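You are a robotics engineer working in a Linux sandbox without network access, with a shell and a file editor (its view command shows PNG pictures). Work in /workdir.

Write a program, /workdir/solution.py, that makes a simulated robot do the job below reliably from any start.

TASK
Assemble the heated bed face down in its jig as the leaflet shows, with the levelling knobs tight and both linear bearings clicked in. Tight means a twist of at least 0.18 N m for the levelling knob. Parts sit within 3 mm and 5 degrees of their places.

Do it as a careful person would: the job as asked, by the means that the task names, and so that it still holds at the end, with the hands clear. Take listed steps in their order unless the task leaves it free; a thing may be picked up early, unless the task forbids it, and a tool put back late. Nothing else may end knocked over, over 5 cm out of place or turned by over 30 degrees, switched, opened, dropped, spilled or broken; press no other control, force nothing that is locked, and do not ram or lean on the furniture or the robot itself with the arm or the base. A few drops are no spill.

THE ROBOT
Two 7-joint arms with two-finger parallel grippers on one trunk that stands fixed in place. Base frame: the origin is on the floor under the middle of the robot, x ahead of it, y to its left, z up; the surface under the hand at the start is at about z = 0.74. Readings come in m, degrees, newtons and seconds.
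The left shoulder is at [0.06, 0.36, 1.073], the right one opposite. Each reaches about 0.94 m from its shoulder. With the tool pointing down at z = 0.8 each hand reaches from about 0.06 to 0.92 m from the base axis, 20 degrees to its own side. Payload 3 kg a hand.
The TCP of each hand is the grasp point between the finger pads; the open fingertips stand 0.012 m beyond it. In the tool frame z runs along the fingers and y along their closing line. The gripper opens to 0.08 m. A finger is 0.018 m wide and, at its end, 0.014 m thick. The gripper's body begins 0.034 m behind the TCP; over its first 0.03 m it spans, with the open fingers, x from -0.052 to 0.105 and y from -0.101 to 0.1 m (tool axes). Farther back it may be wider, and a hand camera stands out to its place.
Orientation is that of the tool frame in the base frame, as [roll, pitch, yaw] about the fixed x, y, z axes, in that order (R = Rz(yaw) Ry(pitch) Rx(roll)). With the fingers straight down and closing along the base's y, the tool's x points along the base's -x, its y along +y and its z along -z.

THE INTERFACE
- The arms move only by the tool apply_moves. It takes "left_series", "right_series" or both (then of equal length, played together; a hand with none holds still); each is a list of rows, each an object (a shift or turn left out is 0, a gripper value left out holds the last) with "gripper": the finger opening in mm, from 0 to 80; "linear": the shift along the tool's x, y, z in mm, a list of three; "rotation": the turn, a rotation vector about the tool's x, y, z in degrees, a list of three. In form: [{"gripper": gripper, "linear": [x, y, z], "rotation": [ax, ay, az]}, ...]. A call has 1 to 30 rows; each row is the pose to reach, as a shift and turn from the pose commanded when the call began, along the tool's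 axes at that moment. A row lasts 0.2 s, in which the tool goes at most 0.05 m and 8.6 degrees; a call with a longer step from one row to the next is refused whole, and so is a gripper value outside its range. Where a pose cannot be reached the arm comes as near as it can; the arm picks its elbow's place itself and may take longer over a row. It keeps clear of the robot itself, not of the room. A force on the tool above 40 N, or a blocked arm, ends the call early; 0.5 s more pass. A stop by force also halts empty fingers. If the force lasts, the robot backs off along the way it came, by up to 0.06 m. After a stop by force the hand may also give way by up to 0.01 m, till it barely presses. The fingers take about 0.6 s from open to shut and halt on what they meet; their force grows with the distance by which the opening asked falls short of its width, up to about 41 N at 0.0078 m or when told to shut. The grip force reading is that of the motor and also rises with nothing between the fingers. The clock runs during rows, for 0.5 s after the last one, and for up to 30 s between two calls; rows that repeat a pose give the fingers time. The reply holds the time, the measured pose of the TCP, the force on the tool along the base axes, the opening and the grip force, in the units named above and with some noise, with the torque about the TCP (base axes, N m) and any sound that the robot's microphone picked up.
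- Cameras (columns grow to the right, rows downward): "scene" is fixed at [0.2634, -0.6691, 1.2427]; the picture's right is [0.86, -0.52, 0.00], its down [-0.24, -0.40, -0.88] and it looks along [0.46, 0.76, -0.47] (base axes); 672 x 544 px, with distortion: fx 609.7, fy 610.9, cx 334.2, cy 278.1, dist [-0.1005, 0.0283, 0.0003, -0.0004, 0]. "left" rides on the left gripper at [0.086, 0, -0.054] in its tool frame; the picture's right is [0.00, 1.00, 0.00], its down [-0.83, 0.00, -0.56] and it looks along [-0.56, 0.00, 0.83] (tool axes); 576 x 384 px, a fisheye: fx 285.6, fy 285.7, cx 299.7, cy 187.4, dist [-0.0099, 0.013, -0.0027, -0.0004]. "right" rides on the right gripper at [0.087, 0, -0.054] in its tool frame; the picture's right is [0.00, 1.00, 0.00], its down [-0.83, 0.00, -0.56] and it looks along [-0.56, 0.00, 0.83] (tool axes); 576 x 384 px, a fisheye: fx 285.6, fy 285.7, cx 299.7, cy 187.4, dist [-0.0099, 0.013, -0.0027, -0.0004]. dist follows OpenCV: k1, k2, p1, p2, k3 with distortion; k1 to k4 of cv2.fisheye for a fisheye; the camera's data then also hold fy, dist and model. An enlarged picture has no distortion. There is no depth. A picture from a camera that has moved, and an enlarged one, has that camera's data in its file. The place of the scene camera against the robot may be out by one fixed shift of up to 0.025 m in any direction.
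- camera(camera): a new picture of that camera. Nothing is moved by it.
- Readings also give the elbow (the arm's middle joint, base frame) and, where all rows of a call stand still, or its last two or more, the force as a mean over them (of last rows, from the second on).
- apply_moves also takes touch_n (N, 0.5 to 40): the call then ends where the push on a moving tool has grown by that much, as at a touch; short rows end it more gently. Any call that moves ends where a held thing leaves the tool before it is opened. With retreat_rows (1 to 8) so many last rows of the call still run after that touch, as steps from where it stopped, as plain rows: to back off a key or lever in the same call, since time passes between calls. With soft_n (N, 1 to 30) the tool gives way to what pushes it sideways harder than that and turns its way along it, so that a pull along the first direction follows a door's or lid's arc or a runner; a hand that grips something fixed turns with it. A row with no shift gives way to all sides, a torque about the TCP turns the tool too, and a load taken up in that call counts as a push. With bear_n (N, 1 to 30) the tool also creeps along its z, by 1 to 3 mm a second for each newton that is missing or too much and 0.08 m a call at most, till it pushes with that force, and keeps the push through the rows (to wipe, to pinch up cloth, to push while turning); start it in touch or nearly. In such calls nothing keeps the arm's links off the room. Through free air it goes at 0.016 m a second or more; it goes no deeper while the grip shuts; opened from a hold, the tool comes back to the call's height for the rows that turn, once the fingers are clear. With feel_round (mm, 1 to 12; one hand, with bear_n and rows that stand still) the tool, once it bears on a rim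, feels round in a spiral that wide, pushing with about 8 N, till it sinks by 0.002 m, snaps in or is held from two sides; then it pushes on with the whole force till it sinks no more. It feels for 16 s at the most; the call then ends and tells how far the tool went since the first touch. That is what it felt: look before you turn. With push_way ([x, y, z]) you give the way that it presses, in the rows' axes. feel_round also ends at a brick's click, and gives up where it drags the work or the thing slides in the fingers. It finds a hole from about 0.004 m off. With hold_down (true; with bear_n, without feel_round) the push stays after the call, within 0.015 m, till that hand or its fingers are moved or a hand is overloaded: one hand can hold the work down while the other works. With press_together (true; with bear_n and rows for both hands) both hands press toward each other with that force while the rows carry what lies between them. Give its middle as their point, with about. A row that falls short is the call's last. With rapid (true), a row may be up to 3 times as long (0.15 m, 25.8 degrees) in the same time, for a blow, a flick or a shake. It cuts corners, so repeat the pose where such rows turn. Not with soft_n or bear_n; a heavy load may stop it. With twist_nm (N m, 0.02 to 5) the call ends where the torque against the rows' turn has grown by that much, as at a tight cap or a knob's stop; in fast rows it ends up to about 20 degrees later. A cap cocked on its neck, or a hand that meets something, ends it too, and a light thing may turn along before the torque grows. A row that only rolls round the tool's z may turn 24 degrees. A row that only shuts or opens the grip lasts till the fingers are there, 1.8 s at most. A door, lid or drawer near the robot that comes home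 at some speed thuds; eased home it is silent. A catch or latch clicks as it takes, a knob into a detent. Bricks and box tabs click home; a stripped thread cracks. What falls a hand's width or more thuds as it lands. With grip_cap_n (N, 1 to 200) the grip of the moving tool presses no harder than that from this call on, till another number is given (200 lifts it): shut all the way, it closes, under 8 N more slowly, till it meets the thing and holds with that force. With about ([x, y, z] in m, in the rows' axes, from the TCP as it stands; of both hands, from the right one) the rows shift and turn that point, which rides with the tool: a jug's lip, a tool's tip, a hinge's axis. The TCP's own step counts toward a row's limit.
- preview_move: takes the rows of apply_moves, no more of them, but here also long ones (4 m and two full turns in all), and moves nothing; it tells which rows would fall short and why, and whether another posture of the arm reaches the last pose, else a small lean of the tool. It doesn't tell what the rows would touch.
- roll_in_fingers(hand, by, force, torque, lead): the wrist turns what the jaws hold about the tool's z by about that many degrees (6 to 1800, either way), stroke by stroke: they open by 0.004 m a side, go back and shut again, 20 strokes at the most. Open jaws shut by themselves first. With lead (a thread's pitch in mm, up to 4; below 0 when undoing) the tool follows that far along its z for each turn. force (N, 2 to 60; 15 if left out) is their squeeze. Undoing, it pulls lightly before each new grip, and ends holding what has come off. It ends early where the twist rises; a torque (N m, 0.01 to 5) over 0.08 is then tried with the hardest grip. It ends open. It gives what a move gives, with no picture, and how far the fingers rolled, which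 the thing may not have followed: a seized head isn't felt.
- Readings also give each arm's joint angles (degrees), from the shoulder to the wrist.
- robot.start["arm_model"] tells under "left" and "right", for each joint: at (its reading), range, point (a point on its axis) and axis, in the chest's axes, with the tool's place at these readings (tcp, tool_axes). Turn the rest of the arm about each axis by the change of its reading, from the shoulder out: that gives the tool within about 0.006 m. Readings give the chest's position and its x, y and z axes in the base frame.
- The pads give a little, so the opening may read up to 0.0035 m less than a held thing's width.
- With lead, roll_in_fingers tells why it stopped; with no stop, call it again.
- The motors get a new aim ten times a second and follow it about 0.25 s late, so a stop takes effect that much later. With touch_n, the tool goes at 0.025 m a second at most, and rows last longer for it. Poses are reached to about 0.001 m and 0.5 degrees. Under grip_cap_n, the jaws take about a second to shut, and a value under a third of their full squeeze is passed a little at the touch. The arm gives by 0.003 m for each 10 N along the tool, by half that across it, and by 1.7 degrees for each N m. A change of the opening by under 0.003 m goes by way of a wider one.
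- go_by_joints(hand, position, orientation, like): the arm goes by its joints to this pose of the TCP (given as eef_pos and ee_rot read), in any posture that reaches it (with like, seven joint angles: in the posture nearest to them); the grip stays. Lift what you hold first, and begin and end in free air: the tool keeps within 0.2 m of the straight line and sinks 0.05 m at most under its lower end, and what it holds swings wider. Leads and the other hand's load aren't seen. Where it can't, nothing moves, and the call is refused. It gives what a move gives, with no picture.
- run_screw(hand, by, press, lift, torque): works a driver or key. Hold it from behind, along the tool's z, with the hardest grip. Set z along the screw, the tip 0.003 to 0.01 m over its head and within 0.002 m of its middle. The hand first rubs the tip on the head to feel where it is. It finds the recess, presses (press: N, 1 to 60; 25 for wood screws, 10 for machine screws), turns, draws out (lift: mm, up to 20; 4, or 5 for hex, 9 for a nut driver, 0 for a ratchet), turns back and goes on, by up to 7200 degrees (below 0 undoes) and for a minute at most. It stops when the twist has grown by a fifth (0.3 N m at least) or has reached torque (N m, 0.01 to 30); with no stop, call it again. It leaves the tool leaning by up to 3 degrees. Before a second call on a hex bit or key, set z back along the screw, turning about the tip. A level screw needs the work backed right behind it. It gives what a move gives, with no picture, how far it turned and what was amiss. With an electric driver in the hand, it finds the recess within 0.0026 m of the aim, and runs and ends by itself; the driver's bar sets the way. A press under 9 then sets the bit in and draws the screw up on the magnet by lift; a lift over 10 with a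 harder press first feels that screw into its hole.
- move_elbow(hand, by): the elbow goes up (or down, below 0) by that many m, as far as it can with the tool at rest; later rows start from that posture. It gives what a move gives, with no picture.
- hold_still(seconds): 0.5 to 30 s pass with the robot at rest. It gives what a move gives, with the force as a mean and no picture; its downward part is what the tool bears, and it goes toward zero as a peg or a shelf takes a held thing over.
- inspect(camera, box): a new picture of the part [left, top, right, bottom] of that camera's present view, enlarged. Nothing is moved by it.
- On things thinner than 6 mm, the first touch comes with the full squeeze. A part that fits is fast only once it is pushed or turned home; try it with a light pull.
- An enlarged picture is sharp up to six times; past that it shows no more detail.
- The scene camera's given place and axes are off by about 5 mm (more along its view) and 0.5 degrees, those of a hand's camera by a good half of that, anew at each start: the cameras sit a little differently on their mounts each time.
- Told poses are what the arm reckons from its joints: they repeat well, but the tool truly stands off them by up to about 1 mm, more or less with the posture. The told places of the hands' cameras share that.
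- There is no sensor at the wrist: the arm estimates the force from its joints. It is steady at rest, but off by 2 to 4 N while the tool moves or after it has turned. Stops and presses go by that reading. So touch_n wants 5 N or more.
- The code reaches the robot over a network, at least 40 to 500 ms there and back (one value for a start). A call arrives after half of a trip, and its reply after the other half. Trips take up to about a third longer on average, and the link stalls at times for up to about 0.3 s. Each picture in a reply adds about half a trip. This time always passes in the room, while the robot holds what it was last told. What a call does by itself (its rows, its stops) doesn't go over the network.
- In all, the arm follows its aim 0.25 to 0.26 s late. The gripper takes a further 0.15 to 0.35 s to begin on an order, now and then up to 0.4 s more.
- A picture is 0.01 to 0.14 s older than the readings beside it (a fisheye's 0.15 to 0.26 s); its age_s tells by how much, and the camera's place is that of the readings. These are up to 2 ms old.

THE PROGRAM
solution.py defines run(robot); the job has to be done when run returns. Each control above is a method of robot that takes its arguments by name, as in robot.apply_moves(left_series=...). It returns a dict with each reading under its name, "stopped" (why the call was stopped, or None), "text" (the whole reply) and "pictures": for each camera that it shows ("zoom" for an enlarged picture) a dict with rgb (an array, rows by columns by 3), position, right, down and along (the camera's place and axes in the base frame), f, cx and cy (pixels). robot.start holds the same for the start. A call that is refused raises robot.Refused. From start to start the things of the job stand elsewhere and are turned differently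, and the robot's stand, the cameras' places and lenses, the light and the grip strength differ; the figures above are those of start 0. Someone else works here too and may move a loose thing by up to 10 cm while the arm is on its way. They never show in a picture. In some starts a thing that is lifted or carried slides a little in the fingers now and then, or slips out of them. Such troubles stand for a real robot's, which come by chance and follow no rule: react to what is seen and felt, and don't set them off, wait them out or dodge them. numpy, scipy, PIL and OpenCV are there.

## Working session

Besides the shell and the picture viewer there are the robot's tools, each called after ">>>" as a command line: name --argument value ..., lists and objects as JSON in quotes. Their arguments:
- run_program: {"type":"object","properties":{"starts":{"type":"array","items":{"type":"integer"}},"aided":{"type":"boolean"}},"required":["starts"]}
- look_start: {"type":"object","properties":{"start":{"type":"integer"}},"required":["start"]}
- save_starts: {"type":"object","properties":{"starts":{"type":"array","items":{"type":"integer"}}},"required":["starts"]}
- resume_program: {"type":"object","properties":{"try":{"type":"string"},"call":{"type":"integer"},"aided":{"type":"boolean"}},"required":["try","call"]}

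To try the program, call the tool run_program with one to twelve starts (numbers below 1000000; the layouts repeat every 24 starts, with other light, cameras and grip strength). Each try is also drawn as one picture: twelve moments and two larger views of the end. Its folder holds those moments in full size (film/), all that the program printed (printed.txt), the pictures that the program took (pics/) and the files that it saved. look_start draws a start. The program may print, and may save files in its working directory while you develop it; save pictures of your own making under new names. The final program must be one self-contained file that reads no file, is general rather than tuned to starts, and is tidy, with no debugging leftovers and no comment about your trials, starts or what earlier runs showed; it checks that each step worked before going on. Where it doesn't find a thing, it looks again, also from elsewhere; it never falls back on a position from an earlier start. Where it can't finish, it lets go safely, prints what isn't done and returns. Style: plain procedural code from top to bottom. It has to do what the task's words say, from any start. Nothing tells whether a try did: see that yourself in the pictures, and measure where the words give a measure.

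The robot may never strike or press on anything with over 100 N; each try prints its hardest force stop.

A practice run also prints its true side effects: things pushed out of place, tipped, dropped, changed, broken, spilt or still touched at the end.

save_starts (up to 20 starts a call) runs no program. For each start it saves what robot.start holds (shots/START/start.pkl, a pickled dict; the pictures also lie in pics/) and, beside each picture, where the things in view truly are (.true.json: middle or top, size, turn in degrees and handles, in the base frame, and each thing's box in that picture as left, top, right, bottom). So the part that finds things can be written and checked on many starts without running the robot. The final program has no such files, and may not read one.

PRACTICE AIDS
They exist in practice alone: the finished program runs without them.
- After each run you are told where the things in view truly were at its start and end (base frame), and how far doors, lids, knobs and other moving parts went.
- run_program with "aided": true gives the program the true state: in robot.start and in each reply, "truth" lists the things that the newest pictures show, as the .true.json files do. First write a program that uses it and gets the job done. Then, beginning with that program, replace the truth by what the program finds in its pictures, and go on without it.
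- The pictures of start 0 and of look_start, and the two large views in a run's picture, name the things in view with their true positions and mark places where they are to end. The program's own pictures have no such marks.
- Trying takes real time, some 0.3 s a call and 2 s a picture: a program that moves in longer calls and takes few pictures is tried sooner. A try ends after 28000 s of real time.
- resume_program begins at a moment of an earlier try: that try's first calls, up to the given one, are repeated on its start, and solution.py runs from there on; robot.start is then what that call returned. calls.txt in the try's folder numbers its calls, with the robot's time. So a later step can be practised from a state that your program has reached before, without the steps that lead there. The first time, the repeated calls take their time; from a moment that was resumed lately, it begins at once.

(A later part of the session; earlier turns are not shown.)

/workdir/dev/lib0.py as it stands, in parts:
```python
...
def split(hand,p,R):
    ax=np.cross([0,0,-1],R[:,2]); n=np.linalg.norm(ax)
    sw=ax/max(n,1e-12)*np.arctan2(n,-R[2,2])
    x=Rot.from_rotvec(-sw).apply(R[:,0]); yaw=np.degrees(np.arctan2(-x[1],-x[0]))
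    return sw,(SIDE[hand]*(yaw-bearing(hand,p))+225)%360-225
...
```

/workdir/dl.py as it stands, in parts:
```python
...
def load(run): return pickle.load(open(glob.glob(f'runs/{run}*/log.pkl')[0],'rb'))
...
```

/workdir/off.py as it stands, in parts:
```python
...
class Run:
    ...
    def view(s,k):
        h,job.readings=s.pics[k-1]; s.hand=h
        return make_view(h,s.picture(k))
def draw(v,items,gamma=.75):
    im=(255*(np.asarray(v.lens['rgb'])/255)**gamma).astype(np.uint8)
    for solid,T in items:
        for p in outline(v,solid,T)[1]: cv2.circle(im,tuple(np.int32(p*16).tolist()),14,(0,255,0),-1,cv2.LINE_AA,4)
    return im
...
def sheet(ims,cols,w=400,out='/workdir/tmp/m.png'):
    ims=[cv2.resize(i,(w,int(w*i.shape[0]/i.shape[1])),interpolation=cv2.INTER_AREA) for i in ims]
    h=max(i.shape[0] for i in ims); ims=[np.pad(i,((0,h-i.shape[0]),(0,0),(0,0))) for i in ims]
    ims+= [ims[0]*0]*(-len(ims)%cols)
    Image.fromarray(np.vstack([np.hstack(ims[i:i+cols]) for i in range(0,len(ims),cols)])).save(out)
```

```bash
cd /workdir && ls runs/018_start32 | grep -v "^fit\|^state"; cat runs/018_start32/printed.txt; python3 - <<'E'
import pickle,numpy as np
for run,n0 in (('018_start32',598),('018_start35',638),('018_start35',821)):
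    d=pickle.load(open(f'runs/{run}/calls.pkl','rb'))['log']
    p=np.array(d[n0-1][2]['left_eef_pos'])
    tot=None
    for n in range(n0-48,n0+30):
        name,kw,r,_,_=d[n-1]
        ks=[t for t in r['truth'] if 'knob' in t['name'] and np.hypot(*(np.array(t['centre'])-p)[:2])<.004]
        bed=[t for t in r['truth'] if t['name']=='heated bed']
        if not ks or 'clock' not in r: continue
        t=ks[0]
        if tot is None: tot=0;y=t['yaw']
        tot+=(y-t['yaw']+90)%360-90;y=t['yaw']
        if n>n0-9: print(n,round(tot),t['centre'],t['tilt'],bed[0]['centre'],bed[0]['yaw'],len(kw.get('left_series',[])),'yaw',r['left_ee_rot'],r['left_eef_pos'][2],r['left_finger_gap'],r['left_force'],r['left_ft_torque'][2],(r['stopped'] or '')[:30])
    print(d[n0-1][2]['text'])
E
```

```text
calls.pkl
calls.txt
film
film.png
pics
printed.txt
solution.py
trace.txt
FAIL 9 knob dev stop
The heated bed is assembled.
590 1807 [0.635, 0.26, 0.771] 0 [0.706, 0.19, 0.758] -90.0 1 yaw [-179.8, 0.0, 29.7] 0.7777 0.0486 [3.4, -1.1, -3.6] 0.07 
591 1807 [0.635, 0.26, 0.771] 0 [0.705, 0.19, 0.758] -90.0 10 yaw [-179.9, -0.2, -150.4] 0.778 0.0386 [-5.8, 1.1, 1.1] 0.08 
592 1987 [0.635, 0.26, 0.771] 0 [0.705, 0.19, 0.758] -90.0 12 yaw [-179.8, -0.1, 29.7] 0.7774 0.0386 [0.8, -1.8, -4.3] 0.04 
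593 1986 [0.635, 0.26, 0.771] 0 [0.706, 0.19, 0.758] -90.0 1 yaw [-179.8, -0.1, 29.6] 0.7768 0.0486 [3.1, -0.1, -3.3] 0.04 
594 1986 [0.635, 0.26, 0.771] 0 [0.706, 0.19, 0.758] -90.0 10 yaw [179.9, -0.1, -150.2] 0.7781 0.0385 [-6.1, 3.2, 1.9] 0.26 
595 2167 [0.635, 0.26, 0.77] 0 [0.705, 0.19, 0.758] -90.0 12 yaw [180.0, 0.0, 29.5] 0.7776 0.0385 [-0.6, -1.9, 0.9] 0.02 
596 2167 [0.635, 0.26, 0.77] 0 [0.705, 0.19, 0.758] -90.0 1 yaw [180.0, 0.0, 29.4] 0.7775 0.0496 [2.5, -1.5, -3.4] -0.08 
597 2167 [0.635, 0.26, 0.77] 0 [0.705, 0.19, 0.758] -90.0 10 yaw [179.9, -0.1, -150.0] 0.7778 0.0386 [-6.8, 1.7, 1.1] -0.05 
598 2265 [0.635, 0.261, 0.77] 0 [0.705, 0.19, 0.758] -90.0 12 yaw [-179.8, 0.1, 37.4] 0.7773 0.0391 [3.3, -1.7, -3.4] 0.04 stopped in row 12 (left hand):
599 2265 [0.635, 0.261, 0.77] 0 [0.705, 0.19, 0.758] -90.0 2 yaw [-179.8, 0.1, 37.4] 0.7773 0.0431 [1.8, -0.8, -4.3] 0.07 
600 2265 [0.635, 0.261, 0.77] 0 [0.705, 0.19, 0.758] -90.0 6 yaw [-179.8, 0.1, 37.4] 0.8317 0.0431 [1.9, -1.0, -3.8] -0.22 
601 2265 [0.635, 0.261, 0.77] 0 [0.705, 0.19, 0.758] -90.0 1 yaw [-179.8, 0.2, 37.4] 0.8316 0.0799 [2.5, -1.0, -3.9] -0.16 
602 2265 [0.635, 0.261, 0.77] 0 [0.705, 0.19, 0.758] -90.0 14 yaw [180.0, 0.3, 119.8] 0.8321 0.0799 [-1.3, 1.1, -1.2] 0.05 
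604 2265 [0.635, 0.261, 0.77] 0 [0.705, 0.19, 0.758] -90.0 7 yaw [-179.9, 0.0, 89.7] 0.8895 0.0799 [0.9, -0.6, -2.7] 0.04 
609 2265 [0.635, 0.261, 0.77] 0 [0.705, 0.19, 0.758] -90.0 1 yaw [-179.9, 0.0, 89.7] 0.8896 0.048 [1.2, -0.7, -2.8] -0.02 
610 2265 [0.635, 0.261, 0.77] 0 [0.705, 0.19, 0.758] -90.0 7 yaw [179.8, 0.2, 120.0] 0.7993 0.048 [-0.4, 0.7, -1.8] 0.23 
611 2265 [0.635, 0.261, 0.77] 0 [0.705, 0.19, 0.758] -90.0 9 yaw [179.8, 0.2, 119.9] 0.7777 0.048 [0.3, -0.6, -1.8] -0.05 
612 2265 [0.635, 0.261, 0.77] 0 [0.705, 0.19, 0.758] -90.0 1 yaw [-179.9, 0.1, 119.9] 0.7778 0.0388 [-0.9, 0.3, 0.6] -0.29 
613 2265 [0.635, 0.261, 0.77] 0 [0.705, 0.19, 0.758] -90.0 2 yaw [-179.9, 0.1, 119.8] 0.7778 0.0489 [0.0, -0.8, 0.1] -0.13 
614 2265 [0.635, 0.261, 0.77] 0 [0.705, 0.19, 0.759] -90.0 4 yaw [-179.9, -0.1, 89.7] 0.7778 0.0388 [2.8, 0.1, -1.3] -0.08 
615 2266 [0.635, 0.261, 0.77] 0 [0.705, 0.19, 0.758] -90.0 4 yaw [-179.8, 0.1, 30.0] 0.7772 0.0391 [6.3, -3.5, -1.1] -0.03 
616 2266 [0.635, 0.26, 0.77] 0 [0.705, 0.19, 0.758] -90.0 1 yaw [-179.8, 0.1, 29.9] 0.7772 0.0489 [4.5, -2.4, 0.3] -0.24 
617 2266 [0.635, 0.26, 0.77] 0 [0.705, 0.19, 0.759] -90.0 5 yaw [-180.0, 0.1, 89.9] 0.7781 0.0388 [3.3, -0.4, 0.4] -0.26 
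618 2267 [0.635, 0.261, 0.77] 0 [0.705, 0.19, 0.758] -90.0 4 yaw [-179.8, 0.1, 30.0] 0.7771 0.0391 [0.7, -1.0, -0.8] 0.28 
619 2267 [0.635, 0.261, 0.77] 0 [0.705, 0.19, 0.758] -90.0 1 yaw [-179.8, 0.0, 29.8] 0.7772 0.0489 [4.5, -1.6, -1.6] -0.22 
620 2267 [0.635, 0.261, 0.77] 0 [0.705, 0.19, 0.759] -90.0 5 yaw [-179.7, 0.0, 89.7] 0.7782 0.0386 [-0.8, -2.4, -1.6] -0.11 
621 2268 [0.635, 0.261, 0.77] 0 [0.705, 0.19, 0.758] -90.0 4 yaw [-179.9, -0.3, 30.1] 0.7775 0.0391 [5.5, -1.6, 0.7] -0.13 
622 2268 [0.635, 0.261, 0.77] 0 [0.705, 0.19, 0.758] -90.0 1 yaw [-179.8, 0.0, 29.8] 0.7773 0.049 [3.1, -1.9, -1.6] -0.1 
623 2268 [0.635, 0.261, 0.77] 0 [0.705, 0.19, 0.759] -90.0 5 yaw [-179.8, -0.1, 90.0] 0.7781 0.0386 [2.2, -0.2, -2.1] -0.2 
624 2269 [0.635, 0.261, 0.77] 0 [0.705, 0.19, 0.758] -90.0 4 yaw [-179.9, -0.2, 30.1] 0.7775 0.0392 [4.3, -1.6, -2.1] 0.0 
625 2269 [0.635, 0.261, 0.77] 0 [0.705, 0.19, 0.758] -90.0 1 yaw [-179.8, -0.1, 29.5] 0.7774 0.0491 [2.5, -1.4, -3.2] -0.21 
626 2269 [0.635, 0.261, 0.77] 0 [0.705, 0.19, 0.758] -90.0 2 yaw [-179.8, -0.1, 29.5] 0.7774 0.054 [2.4, -1.0, -3.4] -0.18 
627 2269 [0.635, 0.261, 0.77] 0 [0.705, 0.19, 0.758] -90.0 6 yaw [-179.8, -0.1, 29.5] 0.8325 0.054 [3.4, -2.6, -2.4] -0.14 
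clock: 1083.0
left_eef_pos: [0.6343, 0.2607, 0.7773]
left_ee_rot: [-179.8, 0.1, 37.4]
left_force: [3.3, -1.7, -3.4]
left_ft_torque: [0.4, 0.22, 0.04]
left_finger_gap: 0.0391
left_finger_force: 29.7
left_joint angles: [-19.7, 39.1, 28.1, 116.7, -33.7, 32.5, -110.3]
left_elbow: [0.3141, 0.4091, 1.272]
right_eef_pos: [0.3803, -0.52, 0.9997]
right_ee_rot: [-180.0, 0.0, -180.0]
right_force: [-3.8, -1.5, -2.6]
right_ft_torque: [0.01, -0.47, -0.06]
right_finger_gap: 0.0799
right_finger_force: 0.1
right_joint angles: [-60.5, -33.8, 35.0, 157.4, 23.4, 53.6, -44.7]
right_elbow: [0.0419, -0.2331, 1.3731]
left joints allow a turn about the tool's z of: [110.0, -290.0]
chest position: [0.0001, -0.0, 1.073]
chest axes: [[1.0, 0.0, 0.0], [0.0, 1.0, 0.0], [0.0, 0.0, 1.0]]
stops so far: 1, the hardest at 40 N
stopped in row 12 (left hand): the force on the tool passed its limit at 40 N (the readings are from after the stop); the commanded pose is now the measured one
630 2159 [0.775, 0.31, 0.77] 0 [0.705, 0.24, 0.758] -90.0 1 yaw [-179.9, -0.1, 29.8] 0.7757 0.0486 [-2.3, -0.5, -0.7] -0.13 
631 2159 [0.775, 0.31, 0.77] 0 [0.705, 0.24, 0.758] -90.0 10 yaw [-179.9, 0.1, -150.1] 0.7768 0.0388 [1.7, -0.6, 0.3] 0.16 
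632 2228 [0.775, 0.31, 0.77] 0 [0.705, 0.24, 0.758] -90.0 12 yaw [-179.9, -0.2, 29.8] 0.7771 0.0386 [-3.9, -0.2, 3.3] -0.04 
633 2228 [0.775, 0.31, 0.77] 0 [0.705, 0.24, 0.758] -90.0 1 yaw [-179.9, -0.2, 29.8] 0.7755 0.0486 [-0.5, 0.0, -0.4] -0.19 
634 2228 [0.775, 0.31, 0.77] 0 [0.705, 0.24, 0.759] -90.0 5 yaw [-180.0, 0.3, 89.7] 0.7773 0.0386 [1.9, -1.0, -1.7] 0.27 
635 2230 [0.775, 0.31, 0.77] 0 [0.705, 0.24, 0.758] -90.0 4 yaw [-180.0, -0.2, 30.1] 0.7773 0.0388 [-0.9, -0.1, 2.2] 0.1 
636 2230 [0.775, 0.31, 0.77] 0 [0.705, 0.24, 0.758] -90.0 1 yaw [-180.0, -0.2, 30.0] 0.7753 0.0486 [-1.3, -0.2, -0.4] -0.08 
637 2230 [0.775, 0.31, 0.77] 0 [0.705, 0.24, 0.758] -90.0 5 yaw [-180.0, 0.1, 90.0] 0.777 0.0386 [-0.1, -1.4, 1.0] 0.11 
638 2231 [0.775, 0.31, 0.77] 0 [0.705, 0.24, 0.758] -90.0 4 yaw [-179.8, -0.1, 48.7] 0.7771 0.0388 [0.7, -2.9, -0.4] -0.18 stopped in row 4 (left hand): 
639 2231 [0.775, 0.31, 0.77] 0 [0.705, 0.24, 0.758] -90.0 2 yaw [-179.8, -0.1, 48.7] 0.7771 0.0428 [-0.9, -1.3, -0.6] -0.33 
640 2231 [0.775, 0.31, 0.77] 0 [0.705, 0.24, 0.758] -90.0 6 yaw [-179.8, -0.1, 48.7] 0.8317 0.0428 [-0.4, -0.6, -1.7] -0.2 
641 2231 [0.775, 0.31, 0.77] 0 [0.705, 0.24, 0.758] -90.0 1 yaw [-179.8, -0.1, 48.7] 0.8316 0.0798 [-0.4, -0.6, -1.7] -0.18 
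642 2231 [0.775, 0.31, 0.77] 0 [0.705, 0.24, 0.758] -90.0 13 yaw [-179.8, -0.1, 119.6] 0.8321 0.0798 [-0.7, -0.4, 0.3] -0.24 
644 2231 [0.775, 0.31, 0.77] 0 [0.705, 0.24, 0.758] -90.0 7 yaw [179.9, 0.2, 89.7] 0.8886 0.0798 [-0.6, -0.3, -0.6] -0.16 
649 2231 [0.775, 0.31, 0.77] 0 [0.705, 0.24, 0.758] -90.0 1 yaw [179.9, 0.2, 89.7] 0.8886 0.0479 [-1.4, -0.7, -0.7] -0.16 
650 2231 [0.775, 0.31, 0.77] 0 [0.705, 0.24, 0.758] -90.0 7 yaw [-179.8, -0.1, 119.9] 0.7988 0.0479 [-0.2, -1.8, 0.4] 0.12 
651 2231 [0.775, 0.31, 0.77] 0 [0.705, 0.24, 0.758] -90.0 9 yaw [-179.8, -0.1, 119.9] 0.7776 0.0479 [-1.1, 1.2, -0.5] -0.05 
652 2231 [0.775, 0.31, 0.77] 0 [0.705, 0.24, 0.758] -90.0 1 yaw [-179.9, -0.1, 119.8] 0.7776 0.0386 [-4.3, -0.3, 0.0] -0.06 
653 2231 [0.775, 0.31, 0.77] 0 [0.706, 0.24, 0.758] -90.0 4 yaw [-179.9, 0.0, 119.8] 0.7777 0.0486 [-0.2, 0.7, -0.2] -0.16 
654 2231 [0.775, 0.31, 0.77] 0 [0.705, 0.24, 0.758] -90.0 6 yaw [-179.9, 0.2, -150.1] 0.7776 0.0388 [3.3, 1.3, -1.1] -0.07 
655 2237 [0.775, 0.31, 0.77] 0 [0.705, 0.24, 0.758] -90.0 12 yaw [-179.9, -0.1, 30.4] 0.7773 0.0388 [-2.3, -0.1, 1.2] 0.19 
656 2237 [0.775, 0.31, 0.77] 0 [0.705, 0.24, 0.758] -90.0 1 yaw [-179.8, -0.1, 29.8] 0.776 0.0488 [-2.2, 0.5, -1.1] -0.24 
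657 2237 [0.775, 0.31, 0.77] 0 [0.705, 0.24, 0.758] -90.0 5 yaw [-180.0, -0.3, 90.1] 0.7773 0.039 [1.1, 1.7, -0.8] -0.06 
658 2238 [0.775, 0.31, 0.77] 0 [0.705, 0.24, 0.758] -90.0 4 yaw [-180.0, -0.3, 30.3] 0.7771 0.0388 [-1.7, 2.3, 2.0] -0.03 
659 2238 [0.775, 0.31, 0.77] 0 [0.705, 0.24, 0.758] -90.0 1 yaw [-179.9, -0.2, 29.8] 0.7765 0.0486 [-0.9, 0.4, -1.2] -0.19 
660 2238 [0.775, 0.31, 0.77] 0 [0.705, 0.24, 0.759] -90.0 5 yaw [-180.0, -0.2, 90.1] 0.7773 0.039 [1.1, 0.8, -2.0] -0.17 
661 2239 [0.775, 0.31, 0.77] 0 [0.705, 0.24, 0.758] -90.0 4 yaw [180.0, -0.1, 30.6] 0.7772 0.0388 [-4.0, 1.9, 3.0] 0.08 
662 2239 [0.775, 0.31, 0.77] 0 [0.705, 0.24, 0.758] -90.0 1 yaw [180.0, -0.1, 29.9] 0.7762 0.0486 [-1.2, 0.1, -1.7] -0.37 
663 2239 [0.775, 0.31, 0.77] 0 [0.705, 0.24, 0.758] -90.0 5 yaw [-179.9, 0.0, 89.9] 0.7771 0.0391 [-1.2, 0.9, -1.5] -0.18 
664 2240 [0.775, 0.31, 0.77] 0 [0.705, 0.24, 0.758] -90.0 4 yaw [-179.9, -0.4, 30.2] 0.7772 0.0388 [-1.0, 2.6, 1.9] -0.05 
665 2240 [0.775, 0.31, 0.77] 0 [0.705, 0.24, 0.758] -90.0 1 yaw [179.9, -0.2, 30.0] 0.7761 0.0486 [-1.0, 2.2, -0.9] -0.27 
666 2240 [0.775, 0.31, 0.77] 0 [0.705, 0.24, 0.758] -90.0 2 yaw [179.9, -0.2, 30.0] 0.7762 0.0526 [-0.9, 1.7, -1.4] -0.26 
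667 2240 [0.775, 0.31, 0.77] 0 [0.705, 0.24, 0.758] -90.0 6 yaw [179.9, -0.2, 30.0] 0.8312 0.0526 [-1.6, 0.8, -1.2] -0.32 
clock: 1087.6
left_eef_pos: [0.7752, 0.3095, 0.7771]
left_ee_rot: [-179.8, -0.1, 48.7]
left_force: [0.7, -2.9, -0.4]
left_ft_torque: [0.25, 0.24, -0.18]
left_finger_gap: 0.0388
left_finger_force: 30.2
left_joint angles: [-25.2, 61.9, 39.2, 80.5, -44.2, 53.6, -105.5]
left_elbow: [0.3621, 0.4449, 1.166]
right_eef_pos: [0.3798, -0.5194, 0.9993]
right_ee_rot: [180.0, 0.0, -179.9]
right_force: [3.7, 0.6, -3.9]
right_ft_torque: [-0.55, 0.14, 0.57]
right_finger_gap: 0.08
right_finger_force: 0.2
right_joint angles: [-69.0, -37.8, 43.6, 156.9, 30.5, 56.4, -50.2]
right_elbow: [0.0611, -0.203, 1.359]
left joints allow a turn about the tool's z of: [110.0, -260.0]
chest position: [-0.0, -0.0001, 1.0729]
chest axes: [[1.0, 0.0, 0.0], [0.0, 1.0, 0.0], [0.0, 0.0, 1.0]]
stops so far: 1, the hardest at 40 N
stopped in row 4 (left hand): the force on the tool passed its limit at 40 N (the readings are from after the stop); the commanded pose is now the measured one
813 2162 [0.635, 0.311, 0.77] 0 [0.705, 0.24, 0.758] -90.0 1 yaw [-180.0, 0.2, 29.2] 0.7775 0.0488 [0.3, -1.0, 0.4] -0.09 
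814 2162 [0.635, 0.31, 0.77] 0 [0.705, 0.24, 0.758] -90.0 10 yaw [179.9, 0.2, -150.5] 0.7771 0.039 [1.6, 1.0, -0.1] 0.13 
815 2249 [0.635, 0.311, 0.77] 0 [0.705, 0.24, 0.758] -90.0 12 yaw [180.0, 0.1, 29.5] 0.7772 0.039 [-3.0, 0.2, 2.1] 0.04 
816 2249 [0.635, 0.311, 0.77] 0 [0.705, 0.24, 0.758] -90.0 1 yaw [180.0, 0.1, 29.4] 0.7761 0.0486 [0.1, -0.9, -0.8] -0.05 
817 2249 [0.635, 0.31, 0.77] 0 [0.705, 0.24, 0.759] -90.0 5 yaw [-179.9, 0.1, 89.6] 0.7776 0.039 [-4.4, 0.8, -0.2] -0.08 
818 2250 [0.635, 0.311, 0.77] 0 [0.705, 0.24, 0.758] -90.0 4 yaw [-179.9, -0.1, 29.9] 0.7771 0.039 [-1.3, 1.2, 1.6] 0.09 
819 2250 [0.635, 0.31, 0.77] 0 [0.705, 0.24, 0.758] -90.0 1 yaw [180.0, -0.1, 29.7] 0.7762 0.0488 [0.2, -0.4, -1.3] -0.07 
820 2250 [0.635, 0.311, 0.77] 0 [0.705, 0.24, 0.759] -90.0 5 yaw [-179.8, 0.2, 89.7] 0.777 0.039 [-6.4, 0.8, 1.0] -0.15 
821 2252 [0.635, 0.31, 0.77] 0 [0.705, 0.24, 0.758] -90.0 4 yaw [-179.9, 0.0, 42.3] 0.7771 0.039 [0.5, -1.3, -0.6] -0.26 stopped in row 4 (left hand): 
822 2252 [0.635, 0.311, 0.77] 0 [0.705, 0.24, 0.758] -90.0 2 yaw [-179.9, 0.0, 42.1] 0.7771 0.0439 [-1.0, 0.7, -0.8] -0.19 
823 2252 [0.635, 0.311, 0.77] 0 [0.705, 0.24, 0.758] -90.0 6 yaw [-179.9, 0.0, 42.1] 0.832 0.0439 [-0.7, -0.3, -1.9] -0.18 
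824 2252 [0.635, 0.311, 0.77] 0 [0.705, 0.24, 0.758] -90.0 1 yaw [-179.9, 0.0, 42.1] 0.8319 0.08 [-0.7, -0.2, -2.6] -0.24 
825 2252 [0.635, 0.311, 0.77] 0 [0.705, 0.24, 0.758] -90.0 13 yaw [179.9, -0.2, 119.3] 0.8328 0.08 [0.1, 0.1, -1.1] 0.1 
827 2252 [0.635, 0.311, 0.77] 0 [0.705, 0.24, 0.758] -90.0 7 yaw [-180.0, -0.1, 89.4] 0.8894 0.08 [-0.4, -0.9, -0.1] -0.07 
832 2252 [0.635, 0.311, 0.77] 0 [0.705, 0.24, 0.758] -90.0 1 yaw [-180.0, -0.1, 89.4] 0.8895 0.0481 [0.6, -1.2, -0.4] -0.14 
833 2252 [0.635, 0.311, 0.77] 0 [0.705, 0.24, 0.758] -90.0 7 yaw [179.8, 0.1, 119.5] 0.7996 0.0481 [0.8, -0.9, -0.6] 0.04 
834 2252 [0.635, 0.311, 0.77] 0 [0.705, 0.24, 0.758] -90.0 9 yaw [179.8, 0.1, 119.4] 0.7777 0.0481 [-0.6, 1.9, 0.9] 0.12 
835 2252 [0.635, 0.311, 0.77] 0 [0.705, 0.24, 0.758] -90.0 1 yaw [180.0, 0.0, 119.3] 0.7774 0.039 [-5.8, -1.4, 0.6] 0.37 
836 2252 [0.635, 0.311, 0.77] 0 [0.705, 0.24, 0.758] -90.0 2 yaw [-179.9, 0.0, 119.2] 0.7774 0.0488 [-1.0, 2.5, 0.3] 0.13 
837 2252 [0.635, 0.31, 0.77] 0 [0.705, 0.24, 0.758] -90.0 6 yaw [180.0, -0.1, -150.3] 0.7769 0.039 [2.1, 1.9, 0.9] 0.12 
838 2260 [0.635, 0.311, 0.77] 0 [0.705, 0.24, 0.758] -90.0 12 yaw [179.9, 0.1, 30.2] 0.7771 0.0391 [-0.8, 1.5, 1.7] 0.35 
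839 2260 [0.635, 0.311, 0.77] 0 [0.705, 0.24, 0.758] -90.0 1 yaw [-180.0, 0.0, 29.4] 0.7761 0.049 [-1.7, 1.6, 0.4] -0.08 
840 2260 [0.635, 0.31, 0.77] 0 [0.705, 0.24, 0.758] -90.0 10 yaw [-179.8, 0.0, -150.6] 0.7773 0.0391 [2.5, 1.0, 1.2] 0.07 
841 2263 [0.635, 0.311, 0.77] 0 [0.705, 0.24, 0.758] -90.0 12 yaw [-180.0, 0.1, 30.0] 0.7772 0.0391 [-2.2, 2.0, 2.8] 0.34 
842 2263 [0.635, 0.311, 0.77] 0 [0.705, 0.24, 0.758] -90.0 1 yaw [180.0, 0.1, 29.8] 0.7771 0.049 [-0.9, 1.4, -0.4] -0.11 
843 2263 [0.635, 0.31, 0.77] 0 [0.705, 0.24, 0.758] -90.0 5 yaw [-180.0, 0.0, 89.7] 0.7771 0.0386 [-5.4, 4.1, 4.6] -0.13 
844 2264 [0.635, 0.311, 0.77] 0 [0.705, 0.24, 0.758] -90.0 4 yaw [-179.8, 0.0, 30.3] 0.7771 0.039 [-3.2, 1.7, 3.2] 0.41 
845 2264 [0.635, 0.311, 0.77] 0 [0.705, 0.24, 0.758] -90.0 1 yaw [-179.9, 0.0, 29.6] 0.7764 0.0488 [-1.4, 2.1, 1.3] 0.04 
846 2264 [0.635, 0.311, 0.77] 0 [0.705, 0.24, 0.758] -90.0 5 yaw [179.9, 0.0, 89.7] 0.777 0.039 [-2.7, 2.9, 0.2] -0.16 
847 2265 [0.635, 0.311, 0.77] 0 [0.705, 0.24, 0.758] -90.0 4 yaw [-180.0, 0.0, 30.1] 0.7772 0.039 [-1.7, 1.9, 3.5] 0.34 
848 2265 [0.635, 0.311, 0.77] 0 [0.705, 0.24, 0.758] -90.0 1 yaw [180.0, -0.1, 29.4] 0.7762 0.0488 [-1.4, 1.1, 1.0] -0.1 
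849 2265 [0.635, 0.311, 0.77] 0 [0.705, 0.24, 0.758] -90.0 2 yaw [180.0, -0.1, 29.5] 0.7762 0.0528 [-1.6, 2.1, -0.5] -0.09 
850 2265 [0.635, 0.311, 0.77] 0 [0.705, 0.24, 0.758] -90.0 6 yaw [180.0, -0.1, 29.4] 0.8307 0.0528 [-0.9, -0.4, 0.6] -0.38 
clock: 1429.8
left_eef_pos: [0.6357, 0.3103, 0.7771]
left_ee_rot: [-179.9, 0.0, 42.3]
left_force: [0.5, -1.3, -0.6]
left_ft_torque: [0.36, 0.13, -0.26]
left_finger_gap: 0.039
left_finger_force: 30.8
left_joint angles: [-32.2, 41.6, 35.6, 117.0, -42.7, 35.0, -104.6]
left_elbow: [0.3063, 0.4579, 1.2649]
right_eef_pos: [0.3799, -0.5194, 0.9993]
right_ee_rot: [180.0, 0.0, -179.9]
right_force: [2.9, 0.2, -5.1]
right_ft_torque: [-0.44, 0.0, 0.46]
right_finger_gap: 0.08
right_finger_force: 0.0
right_joint angles: [-68.0, -37.2, 42.5, 157.0, 29.6, 56.0, -49.5]
right_elbow: [0.058, -0.2071, 1.3611]
left joints allow a turn about the tool's z of: [110.0, -290.0]
chest position: [-0.0, -0.0001, 1.0729]
chest axes: [[1.0, 0.0, 0.0], [0.0, 1.0, 0.0], [0.0, 0.0, 1.0]]
stops so far: 2, the hardest at 40 N
stopped in row 4 (left hand): the force on the tool passed its limit at 40 N (the readings are from after the stop); the commanded pose is now the measured one
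```

```bash
cd /workdir && python3 - <<'E'
import pickle,numpy as np,glob
for f in sorted(glob.glob('runs/01[68]*/calls.pkl')):
    d=pickle.load(open(f,'rb'))['log']
    s=f.split('/')[1]
    for h in ('left','right'):
        q=np.array([(i+1,*r[h+'_joint angles'],*np.array(r[h+'_eef_pos'])*1000) for i,(n,kw,r,_,_) in enumerate(d) if 'clock' in r])
        big=np.where(abs(q[:,3])>85)[0]
        s+=f' | {h[0]} max{abs(q[:,3]).max():.0f} n{len(big)}'
        if len(big): s+=f' first {q[big[0]-1,[0,1,2,3,7,8,9,10]].round().astype(int).tolist()}->{q[big[0],[1,2,3,7,8,9,10]].round().astype(int).tolist()}'
    print(s)
E
```

```text
016_start1 | l max146 n335 first [253, -52, -31, 26, -40, 381, 520, 1000]->[-88, -44, 140, -23, 421, -180, 836] | r max45 n0
016_start10 | l max57 n0 | r max35 n0
016_start11 | l max144 n317 first [213, -63, -34, 37, -46, 381, 521, 999]->[-100, -53, 138, -22, 543, -140, 835] | r max44 n0
016_start2 | l max51 n0 | r max36 n0
016_start27 | l max51 n0 | r max29 n0
016_start4 | l max50 n0 | r max49 n0
016_start5 | l max43 n0 | r max60 n0
016_start6 | l max41 n0 | r max55 n0
016_start7 | l max123 n1 first [608, -20, 46, 50, -36, 618, 90, 835]->[-150, 50, 123, 8, 378, 520, 1000] | r max55 n0
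016_start8 | l max35 n0 | r max31 n0
016_start9 | l max52 n0 | r max51 n0
018_start24 | l max62 n0 | r max120 n14 first [336, -43, -36, 76, 4, 429, -100, 978]->[-117, -51, 120, -1, 720, -100, 980]
018_start29 | l max145 n511 first [193, 39, 34, -50, -30, 587, 485, 836]->[107, 40, -133, -52, 379, 519, 1000] | r max142 n62 first [227, -29, -46, 62, -7, 370, -190, 960]->[-109, -39, 116, -9, 661, -191, 960]
018_start3 | l max132 n63 first [200, 41, 62, -46, -14, 777, 261, 815]->[106, 41, -132, -54, 379, 519, 1000] | r max121 n20 first [335, -41, -33, 75, 6, 430, -100, 980]->[-118, -50, 121, 0, 720, -100, 979]
018_start32 | l max60 n0 | r max142 n18 first [655, -43, -37, 76, 3, 430, -100, 980]->[-117, -51, 119, -1, 720, -100, 980]
018_start33 | l max142 n24 first [1053, 72, 38, -53, -77, 578, 237, 815]->[116, 35, -142, -46, 381, 520, 1000] | r max141 n594 first [240, -26, 31, 48, 27, 540, -142, 837]->[-150, 48, 124, 7, 380, -520, 999]
018_start35 | l max62 n0 | r max123 n10 first [410, -40, -31, 74, 8, 430, -100, 980]->[-118, -49, 123, 0, 720, -101, 980]
```

```bash
cd /workdir
cat off.py; awk '/== call 522/,/== call 766/' runs/018_start29/trace.txt | grep -v "tighten<" | sed -n 20,75p | cut -c1-220
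```

```text
"""offline helpers: rebuild views of a run"""
import pickle, glob, json, re, sys, numpy as np, cv2
from PIL import Image
sys.path.insert(0,'/workdir')
src=''.join(open(f).read() for f in sorted(glob.glob('/workdir/src/*.py')))
open('/workdir/tmp/plain.py','w').write(src)
exec(compile(src,'/workdir/tmp/plain.py','exec'))
np.set_printoptions(precision=2, suppress=True, linewidth=220)
def six(T): return np.r_[T[:3, 3], turn_of(T)].round(2)
class Run:
    def __init__(s,name):
        s.dir=glob.glob(f'/workdir/runs/{name}*')[0] if not glob.glob(f'/workdir/runs/{name}') else f'/workdir/runs/{name}'
        d=pickle.load(open(s.dir+'/calls.pkl','rb')); s.start=d['start']; s.log=d['log']; s.d=d
        s.files=[f for f in sorted(glob.glob(s.dir+'/pics/*.png'),key=lambda f:int(f.split('/')[-1].split('_')[0])) if '/000_' not in f]
        rd=dict(s.start); s.pics=[]
        for name,kw,r,k,keys in s.log:
            rd={**rd,**r}
            if keys: s.pics.append((kw['camera'],rd))
        for k in ('wood','mount'):
            if k in d: setattr(job,k,d[k])
    def picture(s,k):
        f=s.files[k-1]; p=json.load(open(f[:-4]+'.json')); p['rgb']=np.array(Image.open(f).convert('RGB')); return p
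    def view(s,k):
        h,job.readings=s.pics[k-1]; s.hand=h
        return make_view(h,s.picture(k))
def draw(v,items,gamma=.75):
    im=(255*(np.asarray(v.lens['rgb'])/255)**gamma).astype(np.uint8)
    for solid,T in items:
        for p in outline(v,solid,T)[1]: cv2.circle(im,tuple(np.int32(p*16).tolist()),14,(0,255,0),-1,cv2.LINE_AA,4)
    return im
def grey(a,lo=0,hi=1): return np.repeat(np.uint8(np.clip((np.float32(a)-lo)/(hi-lo),0,1)*255)[...,None],3,2)
def sheet(ims,cols,w=400,out='/workdir/tmp/m.png'):
    ims=[cv2.resize(i,(w,int(w*i.shape[0]/i.shape[1])),interpolation=cv2.INTER_AREA) for i in ims]
    h=max(i.shape[0] for i in ims); ims=[np.pad(i,((0,h-i.shape[0]),(0,0),(0,0))) for i in ims]
    ims+= [ims[0]*0]*(-len(ims)%cols)
    Image.fromarray(np.vstack([np.hstack(ims[i:i+cols]) for i in range(0,len(ims),cols)])).save(out)
#537 710 l fly<pick<take [468.  -18.2 812.1] F=[ 1 -1  1] Tz=-0.17 g=38.7/41 q=-111,-15 
  > pick(left, knob, pose=[467.4 -18.6 753.9]y79t180 held=[ 0.  0. 14.]y-180t180 opening=49.50 ready=True) -> True
#538 713 l fly<cross<travel [625.2  67.  812. ] F=[0 0 0] Tz=-0.21 g=38.7/41 q=-116,4 
#539 714 l insert<bring<fit_part [696.  104.2 812.5] F=[ 2 -1  1] Tz=-0.17 g=58.7/0 q=-118,-6 
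  DROP knob 66 [([0.771, 0.017, 0.747], -64.0, 0), ([0.528, -0.134, 0.747], 175.0, 0), ([0.68, 0.087, 0.748], -95.0, 175), ([0.76, 0.342, 0.747], -19.0, 0)]
#541 717 l let_go<bring<fit_part [696.6 105.6 812.7] F=[ 2 -1  1] Tz=-0.29 g=63.8/0 q=-118,-6 
#542 718 l fly<let_go<bring [696.3 105.3 867.6] F=[ 1 -1  0] Tz=-0.37 g=63.8/0 q=-114,-7 
#543 719 l let_go<bring<fit_part [696.4 105.3 867.6] F=[ 2 -1  0] Tz=-0.35 g=79.8/0 q=-114,-7 
  > bring(left, knob, [723.2 119.4 763.2]y-60t0) -> False
#544 721 l fly<cross<travel [722.6 119.8 831.7] F=[-1  1  0] Tz=0.0 g=79.8/0 q=-117,-10 
  fit135 pic216 refine<measure_fitted at=[723.2 119.4 763.2] d=[ 0.  0.  0.  0. -0. -0.] q=0.00
  fit136 pic216 refine<measure_fitted at=[723.2 119.4 763.2] d=[-0.  0.  0.  0.  0. -0.] q=0.00
  fit137 pic216 refine<measure_fitted at=[723.2 119.4 763.2] d=[ 0.  0.  0.  0.  0. -0.] q=0.00
  > measure_fitted(left, knob, [723.2 119.4 763.2]y-60t0) -> None
#546 725 l fly<cross<park [ 379.   518.8 1000.8] F=[ 6  0 -2] Tz=-0.22 g=79.8/0 q=-62,15 
#547 728 r fly<cross<travel [ 369.9 -189.9  960.3] F=[ 5 -3  2] Tz=-0.8 g=80.0/0 q=72,-21 
#549 730 r fly<cross<travel [ 660.8 -190.9  960.3] F=[4 1 1] Tz=-0.8 g=80.0/0 q=93,-22 
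#551 733 r fly<cross<travel [ 659.4 -470.   960.1] F=[ 4 -2  1] Tz=-0.7 g=80.0/0 q=93,-49 
#553 736 r fly<cross<travel [ 370.1 -489.5  960.1] F=[ 4 -2  0] Tz=-0.81 g=80.0/0 q=69,-70 
#555 737 r fly<cross<park [ 379.6 -519.7 1000.7] F=[3 0 2] Tz=-0.91 g=80.0/0 q=65,-72 
#556 739 l fly<cross<travel [370.  410.3 960. ] F=[2 2 0] Tz=-0.26 g=79.8/0 q=-60,30 
#558 742 l fly<cross<travel [660.6 391.  960. ] F=[1 1 0] Tz=-0.27 g=79.8/0 q=-107,26 
#560 744 l fly<cross<travel [660.9 110.8 959.8] F=[4 0 1] Tz=-0.36 g=79.8/0 q=-113,50 
#562 747 l fly<cross<travel [370.9 109.9 959.6] F=[ 3 -1  0] Tz=-0.32 g=79.8/0 q=-68,71 
#564 751 l fly<cross<travel [653.3 190.5 888.7] F=[0 1 0] Tz=-0.15 g=79.8/0 q=-107,-38 
  fit147 pic228 measure_bed<fit_part at=[653.  189.3 739.2] d=[-0.1 -0.   0.  -0.   0.   0. ] q=0.72
  > best_spot(knob, left, ()) -> [680.  86. 745.]
#569 754 l fly<cross<travel [680.4  86.1 844.4] F=[ 1  1 -2] Tz=-0.11 g=79.8/0 q=-119,31 
  > match(.., knob, [680.  86. 745.]) -> (0.79, [677.6  88.4 740. ]y20t0)
  fit148 pic230 refine<measure_loose at=[678.2  87.6 739.8] d=[ 0.6 -0.8 -0.1 -0.   0.   2.5] q=0.72
  fit149 pic230 refine<measure_loose at=[677.7  87.7 740. ] d=[ 0.1 -0.7  0.  -0.  -0.  -5.4] q=0.50
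  fit150 pic230 refine<measure_loose at=[678.2  87.6 739.8] d=[ 0.6 -0.8 -0.2  0.   0.  -7. ] q=0.70
  fit151 pic230 refine<measure_loose at=[678.7  88.2 738.4] d=[ 0.6 -0.1 -1.4  4.7  0.8  1.8] q=0.95
  fit152 pic230 refine<measure_loose at=[678.7  88.2 738.3] d=[ 0.5 -0.2 -1.5  4.6  0.4 11.6] q=0.94
  fit153 pic230 refine<measure_loose at=[678.8  88.2 738.3] d=[ 0.8 -0.1 -1.5  4.7  1.2 -8.1] q=0.95
  > plan_grip(left, left, knob, [678.7  88.2 738.4]y24t5, ()) -> pose=[678.9  87.  752.4]y84t175 held=[-0.   0.  14.1]y180t180 opening=49.50 ready=True
#572 759 l fly<cross<travel [678.8  87.1 810.3] F=[-1  1  0] Tz=-0.06 g=79.8/0 q=-116,-38 
  fit154 pic231 refine<measure_loose at=[678.7  88.9 738.1] d=[ 0.   0.7 -0.3  0.  -0.   0.5] q=0.63
  fit155 pic231 refine<measure_loose at=[678.7  88.9 738.1] d=[ 0.1  0.8 -0.2  0.  -0.   9.8] q=0.63
  fit156 pic231 refine<measure_loose at=[678.7  88.8 738. ] d=[-0.1  0.6 -0.4  0.  -0.  -8.7] q=0.66
  fit157 pic231 refine<measure_loose at=[678.7  88.3 737.4] d=[-0.  -0.7 -0.6  1.1 -0.  -0.2] q=0.73
  fit158 pic231 refine<measure_loose at=[678.7  88.3 737.4] d=[ 0.1 -0.7 -0.6  1.1 -0.8  9.7] q=0.72
  fit159 pic231 refine<measure_loose at=[678.7  88.3 737.4] d=[ -0.1  -0.7  -0.6   1.    0.7 -10. ] q=0.72
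#574 760 l pick<take<bring [679.3  87.3 810.4] F=[ 0  1 -1] Tz=-0.13 g=49.8/0 q=-116,-38 
#575 761 l fly<pick<take [678.8  87.3 774.6] F=[2 1 0] Tz=-0.13 g=49.8/0 q=-119,-36 
#576 764 l creep<pick<take [679.1  87.6 753.8] F=[-4  2  5] Tz=0.18 g=49.5/0 q=-120,-36 
#577 765 l pick<take<bring [679.5  87.4 753.4] F=[-2 -1  4] Tz=0.13 g=38.7/41 q=-121,-36 
#578 767 l fly<pick<take [678.8  87.8 811.4] F=[-3  0  0] Tz=-0.11 g=38.7/41 q=-116,-36 
  > pick(left, knob, pose=[678.9  87.  752.4]y84t175 held=[-0.   0.  14.1]y180t180 opening=49.50 ready=True) -> True
#579 769 l fly<cross<travel [723.7 119.6 811.9] F=[-2 -2  0] Tz=-0.04 g=38.7/41 q=-119,-11 
  fit160 pic232 refine<measure_held at=[723.7 119.  796.3] d=[-0.7 -0.1  1.5  1.3  1.4  0.7] q=0.83
  fit161 pic232 refine<measure_held at=[723.  119.6 797.4] d=[ 0.2 -0.6  0.5 -0.3  0.9 -2.5] q=0.44
  fit162 pic232 refine<measure_held at=[723.9 118.9 796.2] d=[-0.9 -0.   1.6  1.1  1.3  9.5] q=0.79
#581 770 l fly<insert<insert [722.6 120.3 795.8] F=[-1 -1  0] Tz=0.06 g=38.7/41 q=-120,-8 
#582 772 l creep<sink<insert [722.9 120.4 787.9] F=[0 1 1] Tz=0.12 g=38.7/41 q=-121,-8 
#583 773 l creep<sink<insert [723.1 120.2 781.3] F=[0 0 0] Tz=-0.02 g=38.7/41 q=-121,-8 
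```

```bash
cd /workdir && awk '/== call 630/,/== call 874/' runs/018_start32/trace.txt | grep -v "tighten<" | grep "fit\|DROP\|match" | grep -v "^#" | sed -n 8,40p | cut -c1-200; python3 - <<'E'
from off import *
r=Run('018_start29'); ims=[draw(r.view(k),[]) for k in (230,231,232,247)]
import re
sheet(ims,4,330)
E
```

```text
  fit208 pic183 refine<measure_loose at=[663.8 -61.1 739.9] d=[  0.   -0.5   0.   -0.   -0.  -10.2] q=1.00
  DROP knob 17 [([0.774, 0.12, 0.77], 25.0, 0), ([0.637, 0.048, 0.746], -98.0, 180), ([0.775, 0.26, 0.77], -33.0, 0), ([0.635, 0.261, 0.77], -169.0, 0)]
  fit209 pic184 refine<measure_fitted at=[634.5 120.9 763.8] d=[ 0. -0.  0.  0.  0. -0.] q=0.00
  fit210 pic184 refine<measure_fitted at=[634.5 120.9 763.8] d=[0. 0. 0. 0. 0. 0.] q=0.00
  fit211 pic184 refine<measure_fitted at=[634.5 120.9 763.8] d=[ 0.  0.  0.  0. -0.  0.] q=0.00
  > measure_fitted(left, knob, [634.5 120.9 763.8]y-60t0) -> None
  fit221 pic196 measure_bed<fit_part at=[705.  190.9 739.7] d=[ 0.1  0.4 -0.1 -0.  -0.  -0. ] q=0.67
  > match(.., knob, [636.  48. 745.]) -> (0.72, [635.2  50.4 740. ]y20t0)
  fit222 pic198 refine<measure_loose at=[636.   49.4 739.9] d=[ 0.8 -1.  -0.1 -0.  -0.   2.3] q=0.60
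  fit223 pic198 refine<measure_loose at=[635.5  49.8 739.9] d=[ 0.3 -0.6 -0.1  0.   0.   7.9] q=0.51
  fit224 pic198 refine<measure_loose at=[636.   49.4 739.9] d=[ 0.8 -1.  -0.1 -0.  -0.  -7.7] q=0.56
  fit225 pic198 refine<measure_loose at=[636.8  48.9 736.7] d=[ 1.  -0.6 -3.1  0.4  1.4  0. ] q=0.99
  fit226 pic198 refine<measure_loose at=[636.8  48.9 736.8] d=[ 0.8 -0.7 -3.   0.3  1.7  9.8] q=0.99
  fit227 pic198 refine<measure_loose at=[636.9  48.9 736.7] d=[ 1.2 -0.5 -3.2  0.4  1.2 -9.8] q=0.99
  fit228 pic199 refine<measure_loose at=[636.4  48.7 736.6] d=[-0.4 -0.2 -0.2  0.  -0.  -0.3] q=0.98
  fit229 pic199 refine<measure_loose at=[636.4  48.6 736.5] d=[-0.3 -0.3 -0.3  0.  -0.   9.5] q=0.98
  fit230 pic199 refine<measure_loose at=[636.4  48.7 736.6] d=[ -0.4  -0.2  -0.2   0.   -0.  -10.2] q=0.98
  fit231 pic200 refine<measure_held at=[635.  121.5 795.5] d=[ 0.1  0.1  3.1 -1.2  0.3 -0.5] q=0.97
  fit232 pic200 refine<measure_held at=[635.  121.5 795.5] d=[  0.1   0.1   3.1  -1.1   0.2 -10.2] q=0.98
  fit233 pic200 refine<measure_held at=[635.  121.5 795.5] d=[ 0.1  0.1  3.1 -1.2  0.4  9.2] q=0.97
  fit234 pic201 refine<measure_fitted at=[634.8 122.8 763.3] d=[-1.1  0.8 -0.4 -0.3 -0.1 -2.2] q=0.39
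  fit235 pic201 refine<measure_fitted at=[635.  122.6 763.3] d=[-0.9  1.  -0.4 -0.2 -0.6 -0.9] q=0.51
  fit236 pic201 refine<measure_fitted at=[635.4 121.8 763.7] d=[-0.   0.9 -0.  -0.3 -0.1  1.8] q=0.25
  fit237 pic201 refine<measure_fitted at=[635.5 121.9 760.8] d=[ 0.   1.  -7.9  0.9 -0.3 -7.6] q=0.65
  fit238 pic201 refine<measure_fitted at=[635.3 121.5 760.4] d=[ 0.2  0.6 -8.3 -0.6  0.2 -0.9] q=1.00
  fit239 pic201 refine<measure_fitted at=[635.2 121.4 760.4] d=[ 0.2  0.6 -8.3 -0.8  0.3  8.7] q=1.00
  > measure_fitted(left, knob, [634.6 121.4 763.7]y-60t0) -> [635.3 121.5 760.4]y-71t1
  fit246 pic205 measure_bed<fit_part at=[705.3 190.4 739.5] d=[ 0.2 -0.6 -0.2 -0.  -0.   0.4] q=0.67
  fit247 pic206 refine<measure_fitted at=[635.6 121.6 763. ] d=[-0.9  0.9 -0.5  0.  -0.5 -2.9] q=0.50
  fit248 pic206 refine<measure_fitted at=[634.9 121.6 762.9] d=[-1.3  0.3 -0.6 -0.1 -0.1  1.5] q=0.44
  fit249 pic206 refine<measure_fitted at=[635.4 120.6 763.4] d=[-0.2  0.2 -0.  -0.1 -0.   1.4] q=0.18
  fit250 pic206 refine<measure_fitted at=[635.9 120.6 760.5] d=[ 0.1  0.6 -8.  -0.8  0.1 -5.1] q=0.94
  fit251 pic206 refine<measure_fitted at=[635.9 120.6 760.5] d=[ 0.1  0.6 -8.  -0.9  0.2  4.7] q=0.94
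```

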